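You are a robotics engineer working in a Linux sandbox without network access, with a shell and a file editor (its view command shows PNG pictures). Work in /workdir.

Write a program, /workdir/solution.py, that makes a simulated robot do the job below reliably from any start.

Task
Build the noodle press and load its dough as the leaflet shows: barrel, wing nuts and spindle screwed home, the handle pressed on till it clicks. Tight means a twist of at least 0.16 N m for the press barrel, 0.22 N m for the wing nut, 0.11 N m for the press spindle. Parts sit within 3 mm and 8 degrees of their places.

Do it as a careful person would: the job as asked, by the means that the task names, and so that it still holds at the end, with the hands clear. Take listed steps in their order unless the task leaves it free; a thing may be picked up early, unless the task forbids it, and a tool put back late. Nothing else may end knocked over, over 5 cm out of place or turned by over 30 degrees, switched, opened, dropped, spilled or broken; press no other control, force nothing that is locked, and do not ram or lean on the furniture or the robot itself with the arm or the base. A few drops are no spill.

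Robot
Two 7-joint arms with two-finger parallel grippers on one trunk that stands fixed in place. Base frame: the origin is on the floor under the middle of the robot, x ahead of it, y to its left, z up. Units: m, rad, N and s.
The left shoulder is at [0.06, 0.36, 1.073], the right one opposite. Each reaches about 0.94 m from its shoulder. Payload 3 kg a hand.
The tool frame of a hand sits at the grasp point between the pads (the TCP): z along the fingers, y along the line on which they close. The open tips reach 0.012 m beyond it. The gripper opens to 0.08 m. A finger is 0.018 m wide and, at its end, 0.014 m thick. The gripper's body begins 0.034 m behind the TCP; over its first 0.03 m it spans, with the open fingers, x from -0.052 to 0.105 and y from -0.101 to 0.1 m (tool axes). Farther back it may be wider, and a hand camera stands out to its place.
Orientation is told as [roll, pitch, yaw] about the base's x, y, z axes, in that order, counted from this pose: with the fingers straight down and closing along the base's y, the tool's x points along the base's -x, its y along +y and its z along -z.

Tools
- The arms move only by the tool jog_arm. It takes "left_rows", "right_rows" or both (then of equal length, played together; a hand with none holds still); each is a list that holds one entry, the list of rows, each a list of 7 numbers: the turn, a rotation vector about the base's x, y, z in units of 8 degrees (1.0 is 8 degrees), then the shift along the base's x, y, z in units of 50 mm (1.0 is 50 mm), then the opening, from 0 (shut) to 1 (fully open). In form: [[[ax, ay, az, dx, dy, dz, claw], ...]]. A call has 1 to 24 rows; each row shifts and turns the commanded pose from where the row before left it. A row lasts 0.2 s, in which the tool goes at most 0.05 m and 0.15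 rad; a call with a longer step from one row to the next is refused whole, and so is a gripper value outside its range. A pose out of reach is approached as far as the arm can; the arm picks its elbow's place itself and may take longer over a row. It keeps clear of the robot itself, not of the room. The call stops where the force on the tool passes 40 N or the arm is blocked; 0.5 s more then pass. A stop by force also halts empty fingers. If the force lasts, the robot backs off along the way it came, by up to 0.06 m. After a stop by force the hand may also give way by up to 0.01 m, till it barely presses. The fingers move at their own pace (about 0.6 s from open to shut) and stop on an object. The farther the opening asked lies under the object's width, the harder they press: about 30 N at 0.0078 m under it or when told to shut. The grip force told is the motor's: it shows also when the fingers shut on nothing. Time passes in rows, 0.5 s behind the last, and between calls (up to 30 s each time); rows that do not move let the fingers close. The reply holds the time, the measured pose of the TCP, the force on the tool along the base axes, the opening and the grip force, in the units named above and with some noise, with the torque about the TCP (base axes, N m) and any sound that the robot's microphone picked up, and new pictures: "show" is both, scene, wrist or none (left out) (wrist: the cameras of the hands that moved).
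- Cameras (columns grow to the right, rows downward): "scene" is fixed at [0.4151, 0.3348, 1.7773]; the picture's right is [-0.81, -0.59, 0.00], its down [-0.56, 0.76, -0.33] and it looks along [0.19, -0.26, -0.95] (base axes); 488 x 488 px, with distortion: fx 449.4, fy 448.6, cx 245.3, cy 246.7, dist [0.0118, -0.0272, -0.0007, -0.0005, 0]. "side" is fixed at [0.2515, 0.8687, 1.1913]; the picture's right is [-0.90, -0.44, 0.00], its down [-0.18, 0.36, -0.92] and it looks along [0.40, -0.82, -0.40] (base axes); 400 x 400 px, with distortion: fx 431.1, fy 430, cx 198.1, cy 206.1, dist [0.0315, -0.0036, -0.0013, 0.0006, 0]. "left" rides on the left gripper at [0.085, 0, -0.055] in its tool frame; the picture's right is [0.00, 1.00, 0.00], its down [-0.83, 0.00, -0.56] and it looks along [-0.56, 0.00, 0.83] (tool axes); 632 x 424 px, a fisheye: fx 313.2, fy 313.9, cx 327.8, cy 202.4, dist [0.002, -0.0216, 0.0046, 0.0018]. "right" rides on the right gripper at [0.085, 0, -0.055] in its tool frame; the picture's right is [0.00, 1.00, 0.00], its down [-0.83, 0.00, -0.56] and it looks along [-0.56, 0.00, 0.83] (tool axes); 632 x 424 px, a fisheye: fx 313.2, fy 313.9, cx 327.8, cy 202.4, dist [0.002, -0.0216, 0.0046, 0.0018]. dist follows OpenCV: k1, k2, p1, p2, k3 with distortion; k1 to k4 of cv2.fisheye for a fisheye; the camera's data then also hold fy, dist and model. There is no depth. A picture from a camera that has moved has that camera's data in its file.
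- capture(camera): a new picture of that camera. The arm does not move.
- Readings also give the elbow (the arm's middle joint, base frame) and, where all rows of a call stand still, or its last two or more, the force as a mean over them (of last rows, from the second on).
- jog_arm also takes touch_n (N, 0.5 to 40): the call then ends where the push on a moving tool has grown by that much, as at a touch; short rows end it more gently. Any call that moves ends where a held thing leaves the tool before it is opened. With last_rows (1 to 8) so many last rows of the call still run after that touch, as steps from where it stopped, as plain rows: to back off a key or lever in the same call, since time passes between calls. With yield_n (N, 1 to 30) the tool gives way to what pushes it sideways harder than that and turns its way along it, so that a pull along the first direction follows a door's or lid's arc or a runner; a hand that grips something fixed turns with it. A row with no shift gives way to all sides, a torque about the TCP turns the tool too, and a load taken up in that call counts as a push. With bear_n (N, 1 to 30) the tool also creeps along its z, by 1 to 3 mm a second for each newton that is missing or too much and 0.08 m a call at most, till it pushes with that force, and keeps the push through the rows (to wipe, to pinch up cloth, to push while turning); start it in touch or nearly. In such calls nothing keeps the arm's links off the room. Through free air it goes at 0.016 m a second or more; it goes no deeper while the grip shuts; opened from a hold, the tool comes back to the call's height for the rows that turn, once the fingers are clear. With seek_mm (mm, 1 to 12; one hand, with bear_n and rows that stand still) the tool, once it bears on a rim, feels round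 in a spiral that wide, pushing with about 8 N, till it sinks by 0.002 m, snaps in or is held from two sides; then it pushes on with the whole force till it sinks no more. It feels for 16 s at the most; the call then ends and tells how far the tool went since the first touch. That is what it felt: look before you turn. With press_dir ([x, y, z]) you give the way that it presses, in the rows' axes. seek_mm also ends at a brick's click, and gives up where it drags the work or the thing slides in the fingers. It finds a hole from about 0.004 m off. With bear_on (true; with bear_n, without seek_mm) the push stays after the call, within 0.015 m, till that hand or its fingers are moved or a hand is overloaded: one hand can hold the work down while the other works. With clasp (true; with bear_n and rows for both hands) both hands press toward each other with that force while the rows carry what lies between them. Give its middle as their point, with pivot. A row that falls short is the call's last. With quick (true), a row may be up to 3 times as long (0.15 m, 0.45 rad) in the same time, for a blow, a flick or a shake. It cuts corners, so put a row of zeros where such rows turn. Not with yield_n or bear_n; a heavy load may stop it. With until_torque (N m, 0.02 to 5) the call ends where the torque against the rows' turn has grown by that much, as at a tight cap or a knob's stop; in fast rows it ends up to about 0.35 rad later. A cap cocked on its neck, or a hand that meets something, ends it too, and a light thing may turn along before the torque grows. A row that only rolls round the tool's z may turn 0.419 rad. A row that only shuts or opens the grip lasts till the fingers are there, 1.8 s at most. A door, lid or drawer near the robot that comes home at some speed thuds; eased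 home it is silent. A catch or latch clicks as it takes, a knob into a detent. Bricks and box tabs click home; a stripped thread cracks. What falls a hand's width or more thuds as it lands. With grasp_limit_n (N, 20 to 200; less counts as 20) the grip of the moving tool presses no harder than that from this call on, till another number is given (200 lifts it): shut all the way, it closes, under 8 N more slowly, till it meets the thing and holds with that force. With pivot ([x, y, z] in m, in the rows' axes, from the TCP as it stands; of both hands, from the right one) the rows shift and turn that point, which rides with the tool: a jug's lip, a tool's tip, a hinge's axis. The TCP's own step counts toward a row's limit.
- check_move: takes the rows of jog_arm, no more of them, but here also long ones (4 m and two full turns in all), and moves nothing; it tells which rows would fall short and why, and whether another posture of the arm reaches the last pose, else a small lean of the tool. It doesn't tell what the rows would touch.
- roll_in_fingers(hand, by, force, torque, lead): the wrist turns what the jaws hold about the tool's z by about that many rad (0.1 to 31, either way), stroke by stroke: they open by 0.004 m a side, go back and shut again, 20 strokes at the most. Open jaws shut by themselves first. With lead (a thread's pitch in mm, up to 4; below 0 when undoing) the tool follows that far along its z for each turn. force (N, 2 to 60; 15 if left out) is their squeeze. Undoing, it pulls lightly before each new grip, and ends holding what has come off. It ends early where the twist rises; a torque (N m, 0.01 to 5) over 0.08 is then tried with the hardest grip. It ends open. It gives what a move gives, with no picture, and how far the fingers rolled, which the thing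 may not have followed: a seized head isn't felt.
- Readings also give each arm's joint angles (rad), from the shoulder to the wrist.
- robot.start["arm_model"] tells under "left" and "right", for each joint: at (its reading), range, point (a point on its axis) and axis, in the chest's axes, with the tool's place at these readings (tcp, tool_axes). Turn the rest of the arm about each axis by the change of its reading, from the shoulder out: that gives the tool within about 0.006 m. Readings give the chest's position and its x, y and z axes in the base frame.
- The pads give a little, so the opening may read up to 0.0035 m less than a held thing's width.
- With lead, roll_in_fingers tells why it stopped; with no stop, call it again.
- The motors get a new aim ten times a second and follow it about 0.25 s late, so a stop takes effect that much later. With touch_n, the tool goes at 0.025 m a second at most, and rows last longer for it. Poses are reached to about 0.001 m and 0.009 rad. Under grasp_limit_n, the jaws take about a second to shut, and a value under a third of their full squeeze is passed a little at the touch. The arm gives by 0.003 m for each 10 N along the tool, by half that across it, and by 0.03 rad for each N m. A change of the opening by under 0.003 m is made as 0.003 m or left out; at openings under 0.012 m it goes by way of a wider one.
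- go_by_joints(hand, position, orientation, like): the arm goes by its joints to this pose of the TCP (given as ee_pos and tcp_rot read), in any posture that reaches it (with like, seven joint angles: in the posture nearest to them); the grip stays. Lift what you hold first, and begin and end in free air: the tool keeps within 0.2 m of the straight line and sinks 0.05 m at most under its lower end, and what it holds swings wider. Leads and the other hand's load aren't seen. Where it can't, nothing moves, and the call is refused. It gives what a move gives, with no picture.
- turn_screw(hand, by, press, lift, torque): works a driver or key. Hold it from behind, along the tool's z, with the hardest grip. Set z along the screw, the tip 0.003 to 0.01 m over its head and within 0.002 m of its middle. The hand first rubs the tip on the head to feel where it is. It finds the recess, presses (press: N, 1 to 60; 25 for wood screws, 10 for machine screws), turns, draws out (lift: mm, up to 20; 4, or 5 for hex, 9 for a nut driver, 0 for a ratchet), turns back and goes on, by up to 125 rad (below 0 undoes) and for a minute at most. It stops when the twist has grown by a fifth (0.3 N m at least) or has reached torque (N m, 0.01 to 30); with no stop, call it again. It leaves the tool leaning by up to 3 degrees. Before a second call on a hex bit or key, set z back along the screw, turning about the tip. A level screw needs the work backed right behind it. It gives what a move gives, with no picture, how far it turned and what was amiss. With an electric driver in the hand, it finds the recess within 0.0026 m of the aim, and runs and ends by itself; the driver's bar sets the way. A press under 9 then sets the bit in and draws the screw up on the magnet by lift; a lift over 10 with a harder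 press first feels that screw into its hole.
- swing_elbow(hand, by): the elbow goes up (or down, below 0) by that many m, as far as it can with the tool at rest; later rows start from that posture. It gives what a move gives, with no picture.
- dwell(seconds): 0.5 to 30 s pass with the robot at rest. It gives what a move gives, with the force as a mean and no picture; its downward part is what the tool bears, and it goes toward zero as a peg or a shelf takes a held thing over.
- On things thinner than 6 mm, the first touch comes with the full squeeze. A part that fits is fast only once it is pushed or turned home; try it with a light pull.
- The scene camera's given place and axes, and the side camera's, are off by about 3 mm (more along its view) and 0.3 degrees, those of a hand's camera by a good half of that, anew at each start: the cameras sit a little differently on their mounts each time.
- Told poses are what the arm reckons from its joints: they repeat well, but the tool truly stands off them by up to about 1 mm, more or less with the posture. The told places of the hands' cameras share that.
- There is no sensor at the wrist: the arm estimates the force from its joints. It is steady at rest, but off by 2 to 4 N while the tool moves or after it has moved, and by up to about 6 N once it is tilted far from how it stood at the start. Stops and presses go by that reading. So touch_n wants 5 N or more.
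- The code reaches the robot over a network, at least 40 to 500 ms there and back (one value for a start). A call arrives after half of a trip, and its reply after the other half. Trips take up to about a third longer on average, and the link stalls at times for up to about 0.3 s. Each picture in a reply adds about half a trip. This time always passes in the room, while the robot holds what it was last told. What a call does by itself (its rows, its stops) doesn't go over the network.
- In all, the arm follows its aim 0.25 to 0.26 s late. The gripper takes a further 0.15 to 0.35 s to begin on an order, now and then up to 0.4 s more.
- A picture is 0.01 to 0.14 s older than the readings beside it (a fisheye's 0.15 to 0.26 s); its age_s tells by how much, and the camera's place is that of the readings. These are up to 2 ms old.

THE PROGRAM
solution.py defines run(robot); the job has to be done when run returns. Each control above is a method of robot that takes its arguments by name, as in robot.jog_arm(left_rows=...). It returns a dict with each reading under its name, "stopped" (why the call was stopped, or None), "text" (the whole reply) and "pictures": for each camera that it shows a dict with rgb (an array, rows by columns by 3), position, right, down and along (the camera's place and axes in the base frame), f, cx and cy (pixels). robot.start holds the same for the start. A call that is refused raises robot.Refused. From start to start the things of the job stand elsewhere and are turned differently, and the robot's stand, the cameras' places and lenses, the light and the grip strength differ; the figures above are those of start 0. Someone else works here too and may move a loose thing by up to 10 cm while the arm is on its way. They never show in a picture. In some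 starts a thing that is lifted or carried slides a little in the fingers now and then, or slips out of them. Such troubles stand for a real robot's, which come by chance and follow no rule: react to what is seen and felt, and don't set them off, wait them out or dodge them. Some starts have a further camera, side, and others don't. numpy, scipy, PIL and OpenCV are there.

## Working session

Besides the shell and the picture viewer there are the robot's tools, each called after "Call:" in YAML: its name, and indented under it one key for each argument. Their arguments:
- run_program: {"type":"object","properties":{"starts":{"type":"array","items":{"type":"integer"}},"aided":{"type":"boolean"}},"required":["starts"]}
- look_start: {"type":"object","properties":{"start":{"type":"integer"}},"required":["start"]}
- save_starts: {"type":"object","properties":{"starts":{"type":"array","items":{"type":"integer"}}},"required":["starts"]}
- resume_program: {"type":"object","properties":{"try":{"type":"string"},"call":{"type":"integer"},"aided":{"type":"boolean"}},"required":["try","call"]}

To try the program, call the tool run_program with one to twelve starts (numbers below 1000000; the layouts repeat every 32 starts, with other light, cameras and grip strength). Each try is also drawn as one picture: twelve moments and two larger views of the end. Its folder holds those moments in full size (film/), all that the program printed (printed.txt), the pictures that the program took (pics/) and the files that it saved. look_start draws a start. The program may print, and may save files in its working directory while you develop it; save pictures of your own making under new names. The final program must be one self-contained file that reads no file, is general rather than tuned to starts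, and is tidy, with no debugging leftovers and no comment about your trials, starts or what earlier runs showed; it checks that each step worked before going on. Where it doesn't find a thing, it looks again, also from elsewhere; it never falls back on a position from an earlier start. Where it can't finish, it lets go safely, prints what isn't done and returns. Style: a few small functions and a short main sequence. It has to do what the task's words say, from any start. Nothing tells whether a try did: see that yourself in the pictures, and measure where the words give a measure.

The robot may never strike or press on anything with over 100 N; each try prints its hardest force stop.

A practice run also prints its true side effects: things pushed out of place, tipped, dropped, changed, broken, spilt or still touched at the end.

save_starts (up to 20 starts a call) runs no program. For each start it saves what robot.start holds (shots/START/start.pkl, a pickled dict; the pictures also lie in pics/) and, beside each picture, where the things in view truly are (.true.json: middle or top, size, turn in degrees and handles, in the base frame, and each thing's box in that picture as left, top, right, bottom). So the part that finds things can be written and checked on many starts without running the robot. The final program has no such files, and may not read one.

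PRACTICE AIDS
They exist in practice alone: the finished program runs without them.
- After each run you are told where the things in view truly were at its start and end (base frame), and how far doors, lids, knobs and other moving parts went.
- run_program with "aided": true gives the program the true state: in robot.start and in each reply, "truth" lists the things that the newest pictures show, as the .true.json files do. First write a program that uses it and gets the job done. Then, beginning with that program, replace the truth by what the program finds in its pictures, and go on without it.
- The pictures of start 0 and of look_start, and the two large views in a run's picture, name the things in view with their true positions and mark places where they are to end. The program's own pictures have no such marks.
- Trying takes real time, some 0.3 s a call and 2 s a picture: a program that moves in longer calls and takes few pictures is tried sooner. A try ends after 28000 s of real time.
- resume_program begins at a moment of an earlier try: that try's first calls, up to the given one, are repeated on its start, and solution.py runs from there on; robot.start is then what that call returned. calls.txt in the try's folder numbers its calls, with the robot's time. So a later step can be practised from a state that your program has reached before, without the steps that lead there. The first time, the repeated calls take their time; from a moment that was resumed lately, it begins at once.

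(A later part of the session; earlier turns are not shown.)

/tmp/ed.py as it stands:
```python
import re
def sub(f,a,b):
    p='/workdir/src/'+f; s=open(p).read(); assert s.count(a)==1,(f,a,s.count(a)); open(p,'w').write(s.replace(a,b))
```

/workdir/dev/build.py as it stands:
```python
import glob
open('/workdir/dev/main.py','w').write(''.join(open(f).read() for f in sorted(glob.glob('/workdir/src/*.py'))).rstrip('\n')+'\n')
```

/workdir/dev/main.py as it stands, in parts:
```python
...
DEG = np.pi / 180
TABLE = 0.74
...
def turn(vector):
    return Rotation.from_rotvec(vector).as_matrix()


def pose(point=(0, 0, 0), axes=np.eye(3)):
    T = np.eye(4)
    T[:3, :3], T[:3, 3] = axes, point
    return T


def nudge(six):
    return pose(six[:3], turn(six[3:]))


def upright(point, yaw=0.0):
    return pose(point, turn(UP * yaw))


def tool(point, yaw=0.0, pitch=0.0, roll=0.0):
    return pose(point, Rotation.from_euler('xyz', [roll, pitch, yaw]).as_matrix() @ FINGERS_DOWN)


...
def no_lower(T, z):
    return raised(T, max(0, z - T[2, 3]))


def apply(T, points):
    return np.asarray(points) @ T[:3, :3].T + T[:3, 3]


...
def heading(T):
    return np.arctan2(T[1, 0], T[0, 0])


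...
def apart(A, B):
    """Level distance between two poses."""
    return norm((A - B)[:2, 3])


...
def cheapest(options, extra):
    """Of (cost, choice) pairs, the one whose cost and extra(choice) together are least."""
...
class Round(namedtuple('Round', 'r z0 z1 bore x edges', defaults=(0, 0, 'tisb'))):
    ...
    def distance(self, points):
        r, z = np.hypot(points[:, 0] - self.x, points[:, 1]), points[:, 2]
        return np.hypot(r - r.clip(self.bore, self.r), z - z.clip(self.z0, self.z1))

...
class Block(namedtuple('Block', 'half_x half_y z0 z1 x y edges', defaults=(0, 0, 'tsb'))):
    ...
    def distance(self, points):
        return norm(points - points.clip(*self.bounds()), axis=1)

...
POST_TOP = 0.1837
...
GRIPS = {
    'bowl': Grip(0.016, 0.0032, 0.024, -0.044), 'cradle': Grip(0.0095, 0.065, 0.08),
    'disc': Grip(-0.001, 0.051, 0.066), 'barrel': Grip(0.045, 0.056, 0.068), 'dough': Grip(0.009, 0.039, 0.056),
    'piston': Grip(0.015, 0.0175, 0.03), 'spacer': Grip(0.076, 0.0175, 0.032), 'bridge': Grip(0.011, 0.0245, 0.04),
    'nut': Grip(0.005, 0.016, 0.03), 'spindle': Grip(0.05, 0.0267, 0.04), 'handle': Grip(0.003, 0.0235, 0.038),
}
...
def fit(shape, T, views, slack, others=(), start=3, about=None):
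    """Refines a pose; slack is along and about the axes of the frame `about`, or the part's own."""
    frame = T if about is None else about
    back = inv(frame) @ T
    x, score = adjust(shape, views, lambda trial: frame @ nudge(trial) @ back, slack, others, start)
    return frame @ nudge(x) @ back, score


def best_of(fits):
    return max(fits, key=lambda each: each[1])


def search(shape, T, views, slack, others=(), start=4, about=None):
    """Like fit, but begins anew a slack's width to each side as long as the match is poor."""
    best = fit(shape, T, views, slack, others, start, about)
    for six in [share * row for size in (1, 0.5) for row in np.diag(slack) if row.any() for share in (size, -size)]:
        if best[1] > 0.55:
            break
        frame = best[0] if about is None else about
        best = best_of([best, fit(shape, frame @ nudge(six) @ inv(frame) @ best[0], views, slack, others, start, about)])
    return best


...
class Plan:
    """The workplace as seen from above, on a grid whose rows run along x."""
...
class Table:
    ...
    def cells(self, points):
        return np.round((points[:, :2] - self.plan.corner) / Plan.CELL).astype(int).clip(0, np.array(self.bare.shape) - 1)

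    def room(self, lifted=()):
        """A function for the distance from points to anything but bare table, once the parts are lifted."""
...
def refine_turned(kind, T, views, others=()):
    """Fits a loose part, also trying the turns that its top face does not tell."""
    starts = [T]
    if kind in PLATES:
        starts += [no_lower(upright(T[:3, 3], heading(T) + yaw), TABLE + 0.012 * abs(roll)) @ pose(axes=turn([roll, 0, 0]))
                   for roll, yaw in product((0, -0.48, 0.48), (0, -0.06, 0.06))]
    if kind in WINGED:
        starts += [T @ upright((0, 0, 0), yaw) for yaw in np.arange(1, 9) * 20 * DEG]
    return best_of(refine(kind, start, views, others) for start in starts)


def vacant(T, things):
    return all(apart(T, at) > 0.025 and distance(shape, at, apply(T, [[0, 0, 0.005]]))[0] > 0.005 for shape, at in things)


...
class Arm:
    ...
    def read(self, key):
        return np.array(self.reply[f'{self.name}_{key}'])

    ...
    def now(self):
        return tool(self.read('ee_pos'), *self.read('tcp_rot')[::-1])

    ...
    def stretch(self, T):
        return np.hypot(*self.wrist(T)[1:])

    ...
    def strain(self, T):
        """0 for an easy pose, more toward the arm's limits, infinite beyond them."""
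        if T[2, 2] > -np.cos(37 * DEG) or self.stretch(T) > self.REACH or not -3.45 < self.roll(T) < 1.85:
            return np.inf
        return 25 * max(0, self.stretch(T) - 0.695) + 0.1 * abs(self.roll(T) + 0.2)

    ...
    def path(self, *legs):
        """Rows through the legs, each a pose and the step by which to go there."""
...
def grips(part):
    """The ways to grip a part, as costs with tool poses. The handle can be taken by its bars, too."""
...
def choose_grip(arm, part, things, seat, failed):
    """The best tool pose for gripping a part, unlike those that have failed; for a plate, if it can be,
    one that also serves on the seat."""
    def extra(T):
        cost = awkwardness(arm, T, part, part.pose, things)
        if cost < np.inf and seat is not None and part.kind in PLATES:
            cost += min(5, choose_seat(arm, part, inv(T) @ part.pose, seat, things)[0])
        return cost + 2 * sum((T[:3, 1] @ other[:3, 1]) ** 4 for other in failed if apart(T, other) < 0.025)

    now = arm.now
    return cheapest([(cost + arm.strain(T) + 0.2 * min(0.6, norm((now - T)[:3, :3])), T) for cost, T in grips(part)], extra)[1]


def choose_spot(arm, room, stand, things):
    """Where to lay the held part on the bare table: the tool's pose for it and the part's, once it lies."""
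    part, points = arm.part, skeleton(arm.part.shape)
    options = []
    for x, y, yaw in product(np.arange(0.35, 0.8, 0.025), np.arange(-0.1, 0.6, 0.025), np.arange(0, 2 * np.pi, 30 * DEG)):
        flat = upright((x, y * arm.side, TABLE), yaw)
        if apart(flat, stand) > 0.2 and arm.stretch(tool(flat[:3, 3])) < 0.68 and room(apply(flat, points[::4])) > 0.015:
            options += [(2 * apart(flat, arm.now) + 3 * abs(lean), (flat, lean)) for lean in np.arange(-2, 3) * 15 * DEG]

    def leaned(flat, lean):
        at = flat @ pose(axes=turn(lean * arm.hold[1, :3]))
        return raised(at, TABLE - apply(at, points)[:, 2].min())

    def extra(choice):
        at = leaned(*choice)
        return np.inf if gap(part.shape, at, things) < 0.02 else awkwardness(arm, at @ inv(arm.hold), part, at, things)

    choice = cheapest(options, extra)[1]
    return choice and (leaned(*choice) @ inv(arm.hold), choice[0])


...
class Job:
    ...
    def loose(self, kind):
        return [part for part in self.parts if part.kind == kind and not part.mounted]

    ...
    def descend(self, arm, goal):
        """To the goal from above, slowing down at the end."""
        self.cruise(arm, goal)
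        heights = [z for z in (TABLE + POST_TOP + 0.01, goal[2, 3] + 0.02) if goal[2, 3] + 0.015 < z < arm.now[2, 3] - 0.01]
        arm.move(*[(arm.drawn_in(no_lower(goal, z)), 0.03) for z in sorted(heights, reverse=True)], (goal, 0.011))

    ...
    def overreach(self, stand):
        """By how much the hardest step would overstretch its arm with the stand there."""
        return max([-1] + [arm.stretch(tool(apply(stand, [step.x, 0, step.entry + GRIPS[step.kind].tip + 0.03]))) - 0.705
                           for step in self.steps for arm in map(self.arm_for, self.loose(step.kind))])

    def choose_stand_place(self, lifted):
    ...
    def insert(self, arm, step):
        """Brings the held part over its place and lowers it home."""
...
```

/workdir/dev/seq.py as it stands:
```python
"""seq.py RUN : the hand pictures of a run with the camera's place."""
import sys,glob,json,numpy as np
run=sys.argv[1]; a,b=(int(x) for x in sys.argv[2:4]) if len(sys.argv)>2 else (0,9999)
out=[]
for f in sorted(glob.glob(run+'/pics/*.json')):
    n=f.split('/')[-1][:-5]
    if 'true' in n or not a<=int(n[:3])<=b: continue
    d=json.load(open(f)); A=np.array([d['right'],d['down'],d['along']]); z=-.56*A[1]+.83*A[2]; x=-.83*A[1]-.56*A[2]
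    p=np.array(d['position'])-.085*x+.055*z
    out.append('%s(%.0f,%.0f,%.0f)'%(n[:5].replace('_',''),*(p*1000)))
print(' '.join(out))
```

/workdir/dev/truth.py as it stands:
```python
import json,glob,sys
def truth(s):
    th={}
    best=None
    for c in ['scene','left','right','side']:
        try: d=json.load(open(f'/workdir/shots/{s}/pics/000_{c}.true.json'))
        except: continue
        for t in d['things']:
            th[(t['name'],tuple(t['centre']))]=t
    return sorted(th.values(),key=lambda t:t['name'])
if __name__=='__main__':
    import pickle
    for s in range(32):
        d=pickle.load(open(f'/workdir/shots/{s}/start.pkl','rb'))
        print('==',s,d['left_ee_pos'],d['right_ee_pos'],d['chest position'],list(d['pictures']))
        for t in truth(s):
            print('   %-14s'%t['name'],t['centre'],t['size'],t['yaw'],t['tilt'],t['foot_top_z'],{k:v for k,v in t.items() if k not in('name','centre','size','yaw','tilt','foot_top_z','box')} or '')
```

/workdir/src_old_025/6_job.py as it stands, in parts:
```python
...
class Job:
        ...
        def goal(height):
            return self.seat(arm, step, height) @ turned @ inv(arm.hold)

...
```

```bash
cd /workdir; cat > /tmp/e1.py <<'EOF'
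import sys; sys.path.insert(0,'/tmp')
from ed import sub
import glob, os
def any_sub(a,b):
    hits=[os.path.basename(f) for f in sorted(glob.glob('/workdir/src/*.py')) if a in open(f).read()]
    assert len(hits)==1,(a,hits)
    sub(hits[0],a,b)
any_sub("""        best = best_of([best, fit(shape, frame @ nudge(six) @ inv(frame) @ best[0], views, slack, others, start, about)])
""","""        beside = frame @ nudge(six) @ inv(frame) @ best[0]
        best = best_of([best, fit(shape, beside, views, slack, others, start, about)])
""")
any_sub("""        return np.round((points[:, :2] - self.plan.corner) / Plan.CELL).astype(int).clip(0, np.array(self.bare.shape) - 1)
""","""        cells = np.round((points[:, :2] - self.plan.corner) / Plan.CELL).astype(int)
        return cells.clip(0, np.array(self.bare.shape) - 1)
""")
any_sub("""        starts += [no_lower(upright(T[:3, 3], heading(T) + yaw), TABLE + 0.012 * abs(roll)) @ pose(axes=turn([roll, 0, 0]))
                   for roll, yaw in product((0, -0.48, 0.48), (0, -0.06, 0.06))]
""","""        for roll, yaw in product((0, -0.48, 0.48), (0, -0.06, 0.06)):
            flat = no_lower(upright(T[:3, 3], heading(T) + yaw), TABLE + 0.012 * abs(roll))
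            starts.append(flat @ pose(axes=turn([roll, 0, 0])))
""")
any_sub("""    return all(apart(T, at) > 0.025 and distance(shape, at, apply(T, [[0, 0, 0.005]]))[0] > 0.005 for shape, at in things)
""","""    point = apply(T, [[0, 0, 0.005]])
    return all(apart(T, at) > 0.025 and distance(shape, at, point)[0] > 0.005 for shape, at in things)
""")
any_sub("""    return cheapest([(cost + arm.strain(T) + 0.2 * min(0.6, norm((now - T)[:3, :3])), T) for cost, T in grips(part)], extra)[1]
""","""    options = [(cost + arm.strain(T) + 0.2 * min(0.6, norm((now - T)[:3, :3])), T) for cost, T in grips(part)]
    return cheapest(options, extra)[1]
""")
any_sub("""    for x, y, yaw in product(np.arange(0.35, 0.8, 0.025), np.arange(-0.1, 0.6, 0.025), np.arange(0, 2 * np.pi, 30 * DEG)):
        flat = upright((x, y * arm.side, TABLE), yaw)
        if apart(flat, stand) > 0.2 and arm.stretch(tool(flat[:3, 3])) < 0.68 and room(apply(flat, points[::4])) > 0.015:
            options += [(2 * apart(flat, arm.now) + 3 * abs(lean), (flat, lean)) for lean in np.arange(-2, 3) * 15 * DEG]
""","""    leans = np.arange(-2, 3) * 15 * DEG
    for x, y, yaw in product(np.arange(0.35, 0.8, 0.025), np.arange(-0.1, 0.6, 0.025), np.arange(12) * 30 * DEG):
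        flat = upright((x, y * arm.side, TABLE), yaw)
        handy = apart(flat, stand) > 0.2 and arm.stretch(tool(flat[:3, 3])) < 0.68
        if handy and room(apply(flat, points[::4])) > 0.015:
            options += [(2 * apart(flat, arm.now) + 3 * abs(lean), (flat, lean)) for lean in leans]
""")
any_sub("""        heights = [z for z in (TABLE + POST_TOP + 0.01, goal[2, 3] + 0.02) if goal[2, 3] + 0.015 < z < arm.now[2, 3] - 0.01]
""","""        end = goal[2, 3]
        heights = [z for z in (TABLE + POST_TOP + 0.01, end + 0.02) if end + 0.015 < z < arm.now[2, 3] - 0.01]
""")
any_sub("""        return max([-1] + [arm.stretch(tool(apply(stand, [step.x, 0, step.entry + GRIPS[step.kind].tip + 0.03]))) - 0.705
                           for step in self.steps for arm in map(self.arm_for, self.loose(step.kind))])
""","""        stretches = [arm.stretch(tool(apply(stand, [step.x, 0, step.entry + GRIPS[step.kind].tip + 0.03])))
                     for step in self.steps for arm in map(self.arm_for, self.loose(step.kind))]
        return max(stretches, default=0) - 0.705
""")
EOF
python3 /tmp/e1.py && python3 dev/build.py && awk '{ if (length($0) > 120) print FILENAME": "FNR": "length($0) }' dev/main.py; diff solution.py dev/main.py | head -80; python3 -m pyflakes dev/main.py 2>&1 | head
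```

```text
455c455,456
<         best = best_of([best, fit(shape, frame @ nudge(six) @ inv(frame) @ best[0], views, slack, others, start, about)])
---
>         beside = frame @ nudge(six) @ inv(frame) @ best[0]
>         best = best_of([best, fit(shape, beside, views, slack, others, start, about)])
548c549,550
<         return np.round((points[:, :2] - self.plan.corner) / Plan.CELL).astype(int).clip(0, np.array(self.bare.shape) - 1)
---
>         cells = np.round((points[:, :2] - self.plan.corner) / Plan.CELL).astype(int)
>         return cells.clip(0, np.array(self.bare.shape) - 1)
581,582c583,585
<         starts += [no_lower(upright(T[:3, 3], heading(T) + yaw), TABLE + 0.012 * abs(roll)) @ pose(axes=turn([roll, 0, 0]))
<                    for roll, yaw in product((0, -0.48, 0.48), (0, -0.06, 0.06))]
---
>         for roll, yaw in product((0, -0.48, 0.48), (0, -0.06, 0.06)):
>             flat = no_lower(upright(T[:3, 3], heading(T) + yaw), TABLE + 0.012 * abs(roll))
>             starts.append(flat @ pose(axes=turn([roll, 0, 0])))
589c592,593
<     return all(apart(T, at) > 0.025 and distance(shape, at, apply(T, [[0, 0, 0.005]]))[0] > 0.005 for shape, at in things)
---
>     point = apply(T, [[0, 0, 0.005]])
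>     return all(apart(T, at) > 0.025 and distance(shape, at, point)[0] > 0.005 for shape, at in things)
802c806,807
<     return cheapest([(cost + arm.strain(T) + 0.2 * min(0.6, norm((now - T)[:3, :3])), T) for cost, T in grips(part)], extra)[1]
---
>     options = [(cost + arm.strain(T) + 0.2 * min(0.6, norm((now - T)[:3, :3])), T) for cost, T in grips(part)]
>     return cheapest(options, extra)[1]
809c814,815
<     for x, y, yaw in product(np.arange(0.35, 0.8, 0.025), np.arange(-0.1, 0.6, 0.025), np.arange(0, 2 * np.pi, 30 * DEG)):
---
>     leans = np.arange(-2, 3) * 15 * DEG
>     for x, y, yaw in product(np.arange(0.35, 0.8, 0.025), np.arange(-0.1, 0.6, 0.025), np.arange(12) * 30 * DEG):
811,812c817,819
<         if apart(flat, stand) > 0.2 and arm.stretch(tool(flat[:3, 3])) < 0.68 and room(apply(flat, points[::4])) > 0.015:
<             options += [(2 * apart(flat, arm.now) + 3 * abs(lean), (flat, lean)) for lean in np.arange(-2, 3) * 15 * DEG]
---
>         handy = apart(flat, stand) > 0.2 and arm.stretch(tool(flat[:3, 3])) < 0.68
>         if handy and room(apply(flat, points[::4])) > 0.015:
>             options += [(2 * apart(flat, arm.now) + 3 * abs(lean), (flat, lean)) for lean in leans]
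899c906,907
<         heights = [z for z in (TABLE + POST_TOP + 0.01, goal[2, 3] + 0.02) if goal[2, 3] + 0.015 < z < arm.now[2, 3] - 0.01]
---
>         end = goal[2, 3]
>         heights = [z for z in (TABLE + POST_TOP + 0.01, end + 0.02) if end + 0.015 < z < arm.now[2, 3] - 0.01]
981,982c989,991
<         return max([-1] + [arm.stretch(tool(apply(stand, [step.x, 0, step.entry + GRIPS[step.kind].tip + 0.03]))) - 0.705
<                            for step in self.steps for arm in map(self.arm_for, self.loose(step.kind))])
---
>         stretches = [arm.stretch(tool(apply(stand, [step.x, 0, step.entry + GRIPS[step.kind].tip + 0.03])))
>                      for step in self.steps for arm in map(self.arm_for, self.loose(step.kind))]
>         return max(stretches, default=0) - 0.705
python3.13: No module named pyflakes
```

```bash
cd /workdir; nproc; for k in 6 8 10 11; do (timeout 550 python3 dev/mock.py $k > /tmp/mock_$k.txt 2>&1 &) ; done; sleep 1; wait; sleep 120; tail -n 4 /tmp/mock_6.txt /tmp/mock_8.txt /tmp/mock_10.txt /tmp/mock_11.txt
```

```text
2
==> /tmp/mock_6.txt <==
The press is built and loaded.
6 349 calls 780 s [0. 0.]

==> /tmp/mock_8.txt <==
The press is built and loaded.
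8 371 calls 833 s [-0.04 -0.02]

==> /tmp/mock_10.txt <==
The press is built and loaded.
10 371 calls 831 s [-0.01 -0.01]

==> /tmp/mock_11.txt <==
The press is built and loaded.
11 371 calls 837 s [-0.12  0.  ]
```

```bash
cd /workdir; cp dev/main.py solution.py; cp dev/main.py dev/solution_v37.py
```

```text
(no output)
```

Call:
run_program:
  starts: [230,232,234,235,236,237,238,239]

```text
start 230: the program ran to its end; ended at 1031 s after 417 calls; force stops 0; side effects: none; picture: runs/037_start230/film.png
truly, at the start (base frame, m): press stand middle [0.662, -0.015, 0.832], turned -75.0 degrees; noodle bowl middle [0.606, 0.322, 0.762], turned -91.0 degrees; barrel cradle middle [0.477, 0.267, 0.762], turned -62.0 degrees; noodle disc middle [0.5, 0.16, 0.755], turned -91.0 degrees; press piston middle [0.5, -0.385, 0.758], turned -90.0 degrees; press bridge middle [0.692, 0.285, 0.762], turned -91.0 degrees; dough lump middle [0.5, -0.217, 0.756], turned -90.0 degrees; spacer tube middle [0.695, -0.21, 0.789], turned -90.0 degrees; dough lump middle [0.5, -0.292, 0.756], turned -90.0 degrees; spacer tube middle [0.695, -0.265, 0.789], turned -90.0 degrees; press barrel middle [0.598, 0.187, 0.774], turned -91.0 degrees; wing nut middle [0.59, -0.215, 0.754], turned -90.0 degrees; wing nut middle [0.59, -0.38, 0.754], turned -90.0 degrees; press spindle middle [0.615, -0.305, 0.782], turned -90.0 degrees; press handle middle [0.695, -0.355, 0.753], turned -90.0 degrees; red tray middle [0.595, -0.3, 0.755], turned -90.0 degrees
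truly, at the end (base frame, m): press stand middle [0.661, -0.015, 0.832], turned -75.0 degrees; noodle bowl middle [0.661, -0.014, 0.77], turned -123.0 degrees; barrel cradle middle [0.661, -0.015, 0.809], turned -74.0 degrees; noodle disc middle [0.663, -0.014, 0.81], turned -105.0 degrees; press piston middle [0.661, -0.015, 0.874], turned -35.0 degrees; press bridge middle [0.661, -0.014, 0.907], turned -75.0 degrees; dough lump middle [0.661, -0.015, 0.824], turned -50.0 degrees; spacer tube middle [0.678, -0.073, 0.853], turned -75.0 degrees; dough lump middle [0.662, -0.015, 0.848], turned -176.0 degrees; spacer tube middle [0.645, 0.043, 0.853], turned -66.0 degrees; press barrel middle [0.661, -0.015, 0.842], turned -134.0 degrees; wing nut middle [0.677, -0.073, 0.918], turned 107.0 degrees; wing nut middle [0.645, 0.043, 0.918], turned 103.0 degrees; press spindle middle [0.661, -0.014, 0.928], turned 85.0 degrees; press handle middle [0.661, -0.014, 0.961], turned -75.0 degrees; red tray middle [0.595, -0.3, 0.755], turned -90.0 degrees
Looking again: the cradle slipped.
Looking again: the dough was missed.
The press is built and loaded.

start 232: the program ran to its end; ended at 1009 s after 387 calls; force stops 0; side effects: none; picture: runs/037_start232/film.png
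truly, at the start (base frame, m): press stand middle [0.698, 0.077, 0.832], turned -95.0 degrees; noodle bowl middle [0.691, 0.428, 0.762], turned -88.0 degrees; barrel cradle middle [0.589, 0.39, 0.762], turned -88.0 degrees; noodle disc middle [0.593, 0.262, 0.755], turned -88.0 degrees; press piston middle [0.551, -0.293, 0.758], turned -88.0 degrees; press bridge middle [0.779, 0.396, 0.762], turned -88.0 degrees; dough lump middle [0.545, -0.126, 0.756], turned -88.0 degrees; spacer tube middle [0.739, -0.111, 0.789], turned -88.0 degrees; dough lump middle [0.548, -0.2, 0.756], turned -88.0 degrees; spacer tube middle [0.741, -0.166, 0.789], turned -88.0 degrees; press barrel middle [0.69, 0.293, 0.774], turned -88.0 degrees; wing nut middle [0.634, -0.12, 0.754], turned -88.0 degrees; wing nut middle [0.641, -0.285, 0.754], turned -88.0 degrees; press spindle middle [0.663, -0.209, 0.782], turned -88.0 degrees; press handle middle [0.745, -0.255, 0.753], turned -88.0 degrees; red tray middle [0.643, -0.205, 0.755], turned -88.0 degrees
truly, at the end (base frame, m): press stand middle [0.66, 0.06, 0.832], turned -96.0 degrees; noodle bowl middle [0.659, 0.061, 0.77], turned -150.0 degrees; barrel cradle middle [0.659, 0.06, 0.809], turned -96.0 degrees; noodle disc middle [0.66, 0.059, 0.81], turned -128.0 degrees; press piston middle [0.659, 0.059, 0.874], turned -59.0 degrees; press bridge middle [0.659, 0.061, 0.907], turned -96.0 degrees; dough lump middle [0.658, 0.062, 0.848], turned -76.0 degrees; spacer tube middle [0.654, 0.001, 0.853], turned -67.0 degrees; dough lump middle [0.658, 0.061, 0.824], turned -76.0 degrees; spacer tube middle [0.666, 0.12, 0.853], turned -64.0 degrees; press barrel middle [0.659, 0.06, 0.842], turned -171.0 degrees; wing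 nut middle [0.653, 0.001, 0.918], turned -35.0 degrees; wing nut middle [0.666, 0.12, 0.918], turned 102.0 degrees; press spindle middle [0.659, 0.061, 0.928], turned 84.0 degrees; press handle middle [0.659, 0.061, 0.961], turned -96.0 degrees; red tray middle [0.643, -0.205, 0.755], turned -88.0 degrees
The press is built and loaded.

start 234: the program ran to its end; ended at 946 s after 391 calls; force stops 0; side effects: none; picture: runs/037_start234/film.png
truly, at the start (base frame, m): press stand middle [0.669, 0.056, 0.832], turned -98.0 degrees; noodle bowl middle [0.675, 0.408, 0.762], turned -95.0 degrees; barrel cradle middle [0.538, 0.476, 0.762], turned 175.0 degrees; noodle disc middle [0.559, 0.254, 0.755], turned -95.0 degrees; press piston middle [0.55, -0.285, 0.758], turned -90.0 degrees; press bridge middle [0.774, 0.267, 0.762], turned -106.0 degrees; dough lump middle [0.55, -0.117, 0.756], turned -90.0 degrees; spacer tube middle [0.745, -0.11, 0.789], turned -90.0 degrees; dough lump middle [0.55, -0.192, 0.756], turned -90.0 degrees; spacer tube middle [0.745, -0.165, 0.789], turned -90.0 degrees; press barrel middle [0.658, 0.274, 0.774], turned -95.0 degrees; wing nut middle [0.64, -0.115, 0.754], turned -90.0 degrees; wing nut middle [0.64, -0.28, 0.754], turned -90.0 degrees; press spindle middle [0.665, -0.205, 0.782], turned -90.0 degrees; press handle middle [0.745, -0.255, 0.753], turned -90.0 degrees; blue tray middle [0.651, 0.335, 0.746], turned -95.0 degrees
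truly, at the end (base frame, m): press stand middle [0.657, 0.05, 0.832], turned -96.0 degrees; noodle bowl middle [0.656, 0.05, 0.77], turned -140.0 degrees; barrel cradle middle [0.657, 0.049, 0.809], turned 85.0 degrees; noodle disc middle [0.657, 0.048, 0.81], turned -130.0 degrees; press piston middle [0.656, 0.049, 0.874], turned -61.0 degrees; press bridge middle [0.656, 0.05, 0.907], turned -96.0 degrees; dough lump middle [0.66, 0.049, 0.848], turned -81.0 degrees; spacer tube middle [0.651, -0.011, 0.853], turned -68.0 degrees; dough lump middle [0.659, 0.049, 0.824], turned -71.0 degrees; spacer tube middle [0.663, 0.11, 0.853], turned -64.0 degrees; press barrel middle [0.657, 0.049, 0.842], turned -170.0 degrees; wing nut middle [0.651, -0.01, 0.918], turned -45.0 degrees; wing nut middle [0.663, 0.109, 0.918], turned 121.0 degrees; press spindle middle [0.656, 0.05, 0.928], turned 94.0 degrees; press handle middle [0.656, 0.05, 0.961], turned -96.0 degrees; blue tray middle [0.651, 0.335, 0.746], turned -95.0 degrees
The press is built and loaded.

start 235: the program ran to its end; ended at 19 s after 16 calls; force stops 0; side effects: none; picture: runs/037_start235/film.png
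truly, at the start (base frame, m): press stand middle [0.774, 0.049, 0.832], turned -104.0 degrees; noodle bowl middle [0.715, 0.402, 0.762], turned -90.0 degrees; barrel cradle middle [0.612, 0.367, 0.762], turned -90.0 degrees; noodle disc middle [0.612, 0.239, 0.755], turned -90.0 degrees; press piston middle [0.594, -0.283, 0.758], turned -91.0 degrees; press bridge middle [0.83, 0.378, 0.762], turned -81.0 degrees; dough lump middle [0.597, -0.115, 0.756], turned -91.0 degrees; spacer tube middle [0.792, -0.112, 0.789], turned -91.0 degrees; dough lump middle [0.595, -0.19, 0.756], turned -91.0 degrees; spacer tube middle [0.791, -0.167, 0.789], turned -91.0 degrees; press barrel middle [0.709, 0.267, 0.774], turned -90.0 degrees; wing nut middle [0.687, -0.115, 0.754], turned -91.0 degrees; wing nut middle [0.684, -0.28, 0.754], turned -91.0 degrees; press spindle middle [0.71, -0.205, 0.782], turned -91.0 degrees; press handle middle [0.789, -0.256, 0.753], turned -91.0 degrees; blue tray middle [0.697, 0.327, 0.746], turned -90.0 degrees
truly, at the end (base frame, m): press stand middle [0.774, 0.049, 0.832], turned -104.0 degrees; noodle bowl middle [0.715, 0.402, 0.762], turned -90.0 degrees; barrel cradle middle [0.612, 0.367, 0.762], turned -90.0 degrees; noodle disc middle [0.612, 0.239, 0.755], turned -90.0 degrees; press piston middle [0.594, -0.283, 0.758], turned -91.0 degrees; press bridge middle [0.83, 0.378, 0.762], turned -81.0 degrees; dough lump middle [0.597, -0.115, 0.756], turned -91.0 degrees; spacer tube middle [0.792, -0.112, 0.789], turned -91.0 degrees; dough lump middle [0.595, -0.19, 0.756], turned -91.0 degrees; spacer tube middle [0.791, -0.167, 0.789], turned -91.0 degrees; press barrel middle [0.709, 0.267, 0.774], turned -90.0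 degrees; wing nut middle [0.687, -0.115, 0.754], turned -91.0 degrees; wing nut middle [0.684, -0.28, 0.754], turned -91.0 degrees; press spindle middle [0.71, -0.205, 0.782], turned -91.0 degrees; press handle middle [0.789, -0.256, 0.753], turned -91.0 degrees
Stopped: there is no room for the stand within reach. Not done: bowl on its ring, cradle over the posts, disc in the cradle, barrel screwed in, first lump of dough, second lump of dough, piston on the dough, first spacer, second spacer, bridge over the posts, first wing nut screwed on, second wing nut screwed on, spindle screwed in, handle pressed on.

start 236: the program ran to its end; ended at 874 s after 362 calls; force stops 0; side effects: none; picture: runs/037_start236/film.png
truly, at the start (base frame, m): press stand middle [0.616, 0.07, 0.832], turned -107.0 degrees; noodle bowl middle [0.639, 0.446, 0.762], turned -88.0 degrees; barrel cradle middle [0.496, 0.474, 0.762], turned -97.0 degrees; noodle disc middle [0.543, 0.279, 0.755], turned -88.0 degrees; press piston middle [0.5, -0.285, 0.758], turned -90.0 degrees; press bridge middle [0.755, 0.38, 0.762], turned 127.0 degrees; dough lump middle [0.5, -0.117, 0.756], turned -90.0 degrees; spacer tube middle [0.695, -0.11, 0.789], turned -90.0 degrees; dough lump middle [0.5, -0.192, 0.756], turned -90.0 degrees; spacer tube middle [0.695, -0.165, 0.789], turned -90.0 degrees; press barrel middle [0.639, 0.311, 0.774], turned -88.0 degrees; wing nut middle [0.59, -0.115, 0.754], turned -90.0 degrees; wing nut middle [0.59, -0.28, 0.754], turned -90.0 degrees; press spindle middle [0.615, -0.205, 0.782], turned -90.0 degrees; press handle middle [0.695, -0.255, 0.753], turned -90.0 degrees; red tray middle [0.595, -0.2, 0.755], turned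 -90.0 degrees
truly, at the end (base frame, m): press stand middle [0.617, 0.068, 0.832], turned -108.0 degrees; noodle bowl middle [0.616, 0.069, 0.77], turned -159.0 degrees; barrel cradle middle [0.617, 0.067, 0.809], turned -108.0 degrees; noodle disc middle [0.617, 0.067, 0.81], turned -139.0 degrees; press piston middle [0.616, 0.068, 0.874], turned -73.0 degrees; press bridge middle [0.616, 0.069, 0.907], turned 72.0 degrees; dough lump middle [0.616, 0.067, 0.848], turned -93.0 degrees; spacer tube middle [0.598, 0.011, 0.853], turned -77.0 degrees; dough lump middle [0.616, 0.068, 0.824], turned -88.0 degrees; spacer tube middle [0.636, 0.125, 0.853], turned -59.0 degrees; press barrel middle [0.617, 0.067, 0.842], turned 179.0 degrees; wing nut middle [0.598, 0.011, 0.918], turned -31.0 degrees; wing nut middle [0.636, 0.125, 0.918], turned -56.0 degrees; press spindle middle [0.616, 0.069, 0.928], turned 85.0 degrees; press handle middle [0.616, 0.069, 0.961], turned -109.0 degrees; blue tray middle [0.624, 0.371, 0.746], turned -88.0 degrees
The press is built and loaded.

start 237: the program ran to its end; ended at 785 s after 369 calls; force stops 0; side effects: none; picture: runs/037_start237/film.png
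truly, at the start (base frame, m): press stand middle [0.66, 0.071, 0.832], turned -73.0 degrees; noodle bowl middle [0.671, 0.425, 0.762], turned -101.0 degrees; barrel cradle middle [0.57, 0.486, 0.762], turned 74.0 degrees; noodle disc middle [0.54, 0.284, 0.755], turned -101.0 degrees; press piston middle [0.55, -0.285, 0.758], turned -90.0 degrees; press bridge middle [0.801, 0.447, 0.762], turned 55.0 degrees; dough lump middle [0.55, -0.117, 0.756], turned -90.0 degrees; spacer tube middle [0.745, -0.11, 0.789], turned -90.0 degrees; dough lump middle [0.55, -0.192, 0.756], turned -90.0 degrees; spacer tube middle [0.745, -0.165, 0.789], turned -90.0 degrees; press barrel middle [0.641, 0.294, 0.774], turned -101.0 degrees; wing nut middle [0.64, -0.115, 0.754], turned -90.0 degrees; wing nut middle [0.64, -0.28, 0.754], turned -90.0 degrees; press spindle middle [0.665, -0.205, 0.782], turned -90.0 degrees; press handle middle [0.745, -0.255, 0.753], turned -90.0 degrees; red tray middle [0.645, -0.2, 0.755], turned -90.0 degrees
truly, at the end (base frame, m): press stand middle [0.66, 0.071, 0.832], turned -73.0 degrees; noodle bowl middle [0.66, 0.07, 0.77], turned 167.0 degrees; barrel cradle middle [0.66, 0.071, 0.809], turned 106.0 degrees; noodle disc middle [0.66, 0.071, 0.81], turned -119.0 degrees; press piston middle [0.66, 0.071, 0.874], turned -38.0 degrees; press bridge middle [0.66, 0.07, 0.907], turned 107.0 degrees; dough lump middle [0.659, 0.074, 0.848], turned -59.0 degrees; spacer tube middle [0.678, 0.014, 0.853], turned -83.0 degrees; dough lump middle [0.66, 0.072, 0.824], turned -48.0 degrees; spacer tube middle [0.642, 0.129, 0.853], turned -62.0 degrees; press barrel middle [0.66, 0.071, 0.842], turned -116.0 degrees; wing nut middle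 [0.677, 0.014, 0.918], turned -38.0 degrees; wing nut middle [0.719, -0.236, 0.754], turned -77.0 degrees; press spindle middle [0.665, -0.205, 0.782], turned -90.0 degrees; press handle middle [0.745, -0.255, 0.753], turned -90.0 degrees; red tray middle [0.645, -0.2, 0.755], turned -90.0 degrees
Looking again: the nut was missed.
Looking again: the nut was missed.
Looking again: the nut was missed.
Looking again: the nut was missed.
Stopped: the nut was missed. Not done: second wing nut screwed on, spindle screwed in, handle pressed on.

start 238: the program ran to its end; ended at 943 s after 400 calls; force stops 2, the hardest at 40 N; side effects: none; picture: runs/037_start238/film.png
truly, at the start (base frame, m): press stand middle [0.682, 0.077, 0.832], turned -94.0 degrees; noodle bowl middle [0.63, 0.411, 0.762], turned -95.0 degrees; barrel cradle middle [0.498, 0.416, 0.762], turned 45.0 degrees; noodle disc middle [0.512, 0.259, 0.755], turned -95.0 degrees; press piston middle [0.5, -0.285, 0.758], turned -90.0 degrees; press bridge middle [0.747, 0.397, 0.762], turned 98.0 degrees; dough lump middle [0.5, -0.117, 0.756], turned -90.0 degrees; spacer tube middle [0.695, -0.11, 0.789], turned -90.0 degrees; dough lump middle [0.5, -0.192, 0.756], turned -90.0 degrees; spacer tube middle [0.695, -0.165, 0.789], turned -90.0 degrees; press barrel middle [0.611, 0.278, 0.774], turned -95.0 degrees; wing nut middle [0.59, -0.115, 0.754], turned -90.0 degrees; wing nut middle [0.59, -0.28, 0.754], turned -90.0 degrees; press spindle middle [0.615, -0.205, 0.782], turned -90.0 degrees; press handle middle [0.695, -0.255, 0.753], turned -90.0 degrees; red tray middle [0.595, -0.2, 0.755], turned -90.0 degrees
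truly, at the end (base frame, m): press stand middle [0.653, 0.066, 0.832], turned -96.0 degrees; noodle bowl middle [0.652, 0.067, 0.77], turned -148.0 degrees; barrel cradle middle [0.652, 0.065, 0.809], turned 85.0 degrees; noodle disc middle [0.653, 0.065, 0.81], turned -127.0 degrees; press piston middle [0.652, 0.065, 0.874], turned -61.0 degrees; press bridge middle [0.653, 0.066, 0.907], turned 83.0 degrees; dough lump middle [0.651, 0.067, 0.848], turned -82.0 degrees; spacer tube middle [0.659, 0.126, 0.853], turned -91.0 degrees; dough lump middle [0.651, 0.067, 0.824], turned -71.0 degrees; spacer tube middle [0.646, 0.006, 0.853], turned -69.0 degrees; press barrel middle [0.652, 0.065, 0.842], turned -171.0 degrees; wing nut middle [0.646, 0.006, 0.918], turned -32.0 degrees; wing nut middle [0.659, 0.126, 0.918], turned -67.0 degrees; press spindle middle [0.653, 0.066, 0.928], turned 80.0 degrees; press handle middle [0.653, 0.066, 0.961], turned -96.0 degrees; blue tray middle [0.605, 0.338, 0.746], turned -95.0 degrees
The press is built and loaded.

start 239: the program ran to its end; ended at 1053 s after 446 calls; force stops 0; side effects: none; picture: runs/037_start239/film.png
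truly, at the start (base frame, m): press stand middle [0.611, 0.08, 0.832], turned -96.0 degrees; noodle bowl middle [0.621, 0.421, 0.762], turned -82.0 degrees; barrel cradle middle [0.484, 0.202, 0.761], turned -82.0 degrees; noodle disc middle [0.542, 0.245, 0.755], turned -82.0 degrees; press piston middle [0.493, -0.28, 0.758], turned -95.0 degrees; press bridge middle [0.73, 0.408, 0.762], turned -69.0 degrees; dough lump middle [0.507, -0.113, 0.756], turned -95.0 degrees; spacer tube middle [0.702, -0.123, 0.789], turned -95.0 degrees; dough lump middle [0.501, -0.188, 0.756], turned -95.0 degrees; spacer tube middle [0.697, -0.177, 0.789], turned -95.0 degrees; press barrel middle [0.634, 0.287, 0.774], turned -82.0 degrees; wing nut middle [0.597, -0.119, 0.754], turned -95.0 degrees; wing nut middle [0.583, -0.283, 0.754], turned -95.0 degrees; press spindle middle [0.614, -0.21, 0.782], turned -95.0 degrees; press handle middle [0.689, -0.267, 0.753], turned -95.0 degrees; red tray middle [0.594, -0.204, 0.755], turned -95.0 degrees
truly, at the end (base frame, m): press stand middle [0.612, 0.08, 0.832], turned -96.0 degrees; noodle bowl middle [0.611, 0.081, 0.77], turned -142.0 degrees; barrel cradle middle [0.612, 0.079, 0.809], turned -95.0 degrees; noodle disc middle [0.612, 0.079, 0.81], turned -122.0 degrees; press piston middle [0.611, 0.079, 0.874], turned -71.0 degrees; press bridge middle [0.611, 0.081, 0.907], turned -95.0 degrees; dough lump middle [0.612, 0.079, 0.848], turned -35.0 degrees; spacer tube middle [0.606, 0.021, 0.853], turned -78.0 degrees; dough lump middle [0.612, 0.08, 0.824], turned -81.0 degrees; spacer tube middle [0.617, 0.14, 0.853], turned -57.0 degrees; press barrel middle [0.612, 0.079, 0.842], turned -156.0 degrees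; wing nut middle [0.618, 0.14, 0.918], turned -23.0 degrees; wing nut middle [0.605, 0.02, 0.918], turned -102.0 degrees; press spindle middle [0.611, 0.081, 0.928], turned 78.0 degrees; press handle middle [0.611, 0.081, 0.961], turned -96.0 degrees; red tray middle [0.594, -0.204, 0.755], turned -95.0 degrees
Looking again: the dough is not where it was seen.
Looking again: the bridge slipped.
Looking again: the nut slipped.
The press is built and loaded.
```

```bash
cd /workdir; ls runs/037_start235/pics runs/037_start235/film; python3 dev/seq.py runs/037_start237 | tr ' ' '\n' | tail -60 | tr '\n' ' '
```

```text
runs/037_start235/film:
00_0s.png
01_0s.png
02_5s.png
03_5s.png
04_5s.png
05_12s.png
06_12s.png
07_18s.png
08_18s.png
09_18s.png
10_19s.png
11_19s.png

runs/037_start235/pics:
000_left.json
000_left.png
000_right.json
000_right.png
000_scene.json
000_scene.png
000_side.json
000_side.png
002_left.json
002_left.png
005_left.json
005_left.png
007_left.json
007_left.png
009_left.json
009_left.png
012_right.json
012_right.png
014_right.json
014_right.png
016_right.json
016_right.png
019_right.json
019_right.png
208r(678,15,1048) 210r(677,15,1027) 216r(678,14,998) 218r(748,-164,999) 220r(745,-165,872) 226r(643,130,1046) 228r(641,128,1027) 234r(642,129,999) 237l(803,448,998) 239l(803,445,815) 245l(659,71,999) 247l(659,70,963) 251l(660,71,999) 254r(643,-112,999) 257r(641,-114,801) 263r(677,13,998) 265r(676,14,955) 301r(677,14,1003) 303r(643,-279,1003) 306r(640,-279,801) 315l(790,299,1060) 317l(635,299,1060) 319l(480,299,1060) 321l(360,299,1059) 323r(790,-220,1060) 325r(635,-220,1060) 327r(480,-219,1060) 329r(360,-220,1060) 332r(719,-236,1002) 335r(719,-236,801) 341l(790,299,1060) 343l(635,300,1060) 345l(480,299,1060) 347l(360,299,1060) 349r(791,-220,1060) 352r(635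,-220,1060) 354r(480,-220,1060) 356r(360,-220,1060) 358r(720,-236,1002) 361r(719,-236,801) 367l(790,299,1060) 369l(635,299,1060) 372l(480,300,1060) 374l(360,299,1060) 376r(790,-220,1060) 378r(635,-220,1060) 380r(480,-220,1060) 382r(360,-220,1060) 384r(719,-236,1002) 387r(719,-236,801) 394l(790,299,1060) 396l(635,300,1060) 398l(480,299,1060) 400l(360,299,1060) 402r(790,-220,1060) 404r(635,-220,1060) 406r(480,-221,1060) 408r(360,-220,1060) 410r(719,-235,1002) 413r(719,-236,804) 
```

View /workdir/runs/037_start235/film.png

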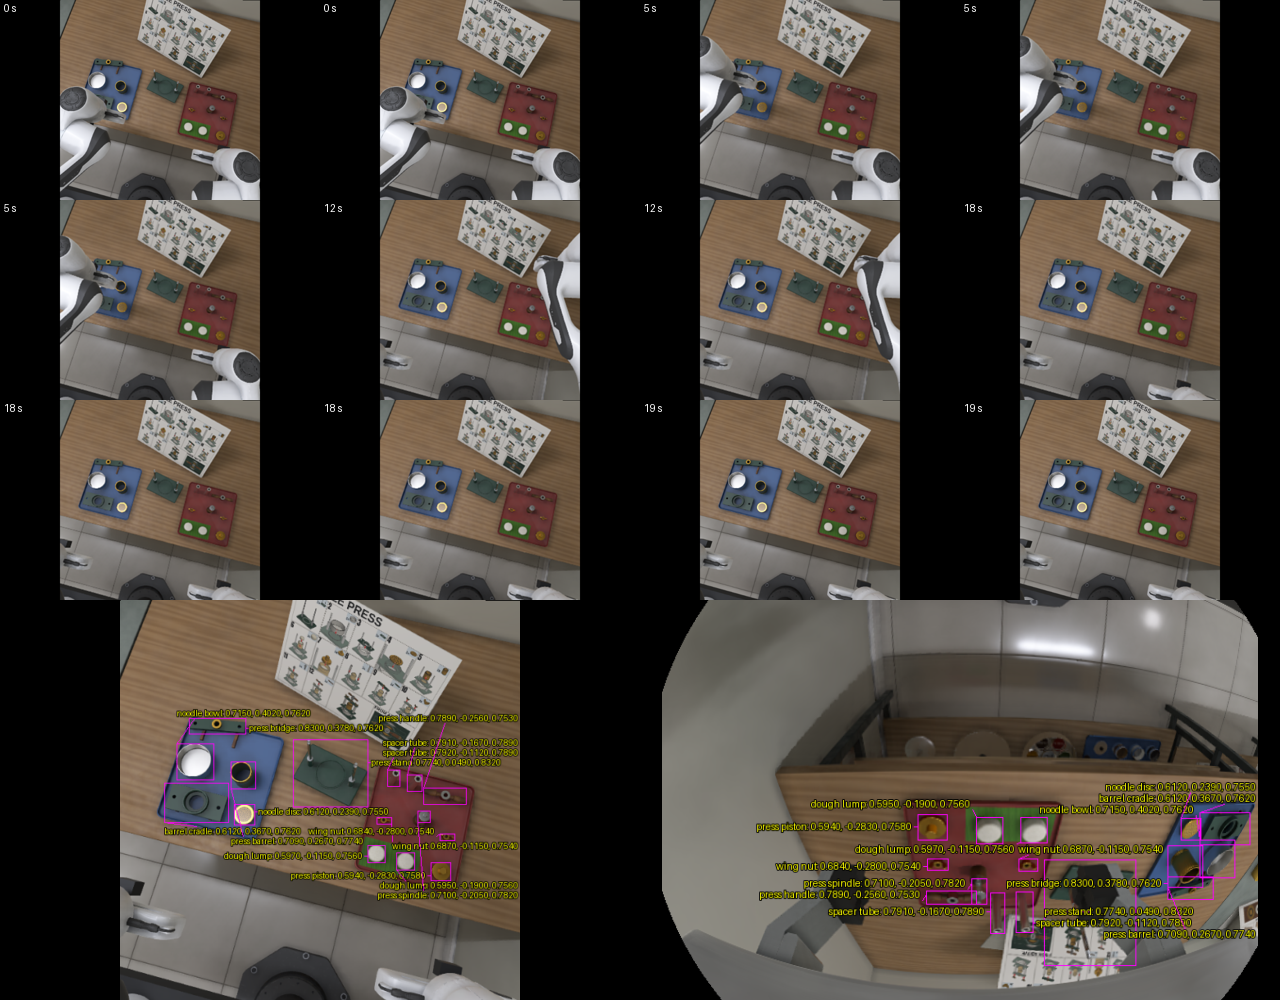

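```bash
cd /workdir; ls dev; cat dev/tsv.py; cat runs/037_start235/pics/002_left.json
```

```text
__pycache__
brief.sh
build.py
closeups.py
core.py
exp.py
geo.py
lab.py
m1.py
m2.py
m3.py
main.py
measure.py
mock.py
parts.py
quality.py
seq.py
slides.py
solution_v36.py
solution_v37.py
spy.py
state.pkl
state008.pkl
state010.pkl
state014.pkl
state021.pkl
summ.py
sv.py
tf.py
tfind.py
tfind2.py
tl.py
tplan.py
truth.py
tsv.py
vis.py
"""Views of a run: views(run,a,b) -> list of (call, camera, View)."""
import sys; sys.path.insert(0,'/workdir/dev')
from tf import *
def views(run,a=0,b=10**6):
    C=pickle.load(open(run+'/calls.pkl','rb')); out=[]; last=None
    F=iter(sorted([f[:-4] for f in glob.glob(run+'/pics/*.png') if '/000_' not in f],key=lambda f:int(f.split('/')[-1].split('_')[0])))
    for n,f,ch,k,r in C:
        if f!='capture': last=r; continue
        name=next(F); h=k['camera']; assert name.endswith(h)
        if a<=n<=b:
            d=json.load(open(name+'.json')); d['rgb']=np.array(Image.open(name+'.png').convert('RGB'))
            out.append((n,h,View(d,(fingers(last[h+'_gripper_width'])+PALM,tool(last[h+'_ee_pos'],*last[h+'_tcp_rot'][::-1])),np.zeros(6))))
    return out
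{"position": [0.704, 0.3002, 1.1142], "right": [0.0021, 1.0, -0.0018], "down": [0.8265, -0.0008, 0.5629], "along": [0.5629, -0.0026, -0.8265], "f": 313.2, "cx": 327.8, "cy": 202.4, "fy": 313.9, "dist": [0.002, -0.0216, 0.0046, 0.0018], "model": "fisheye", "age_s": 0.202}
```

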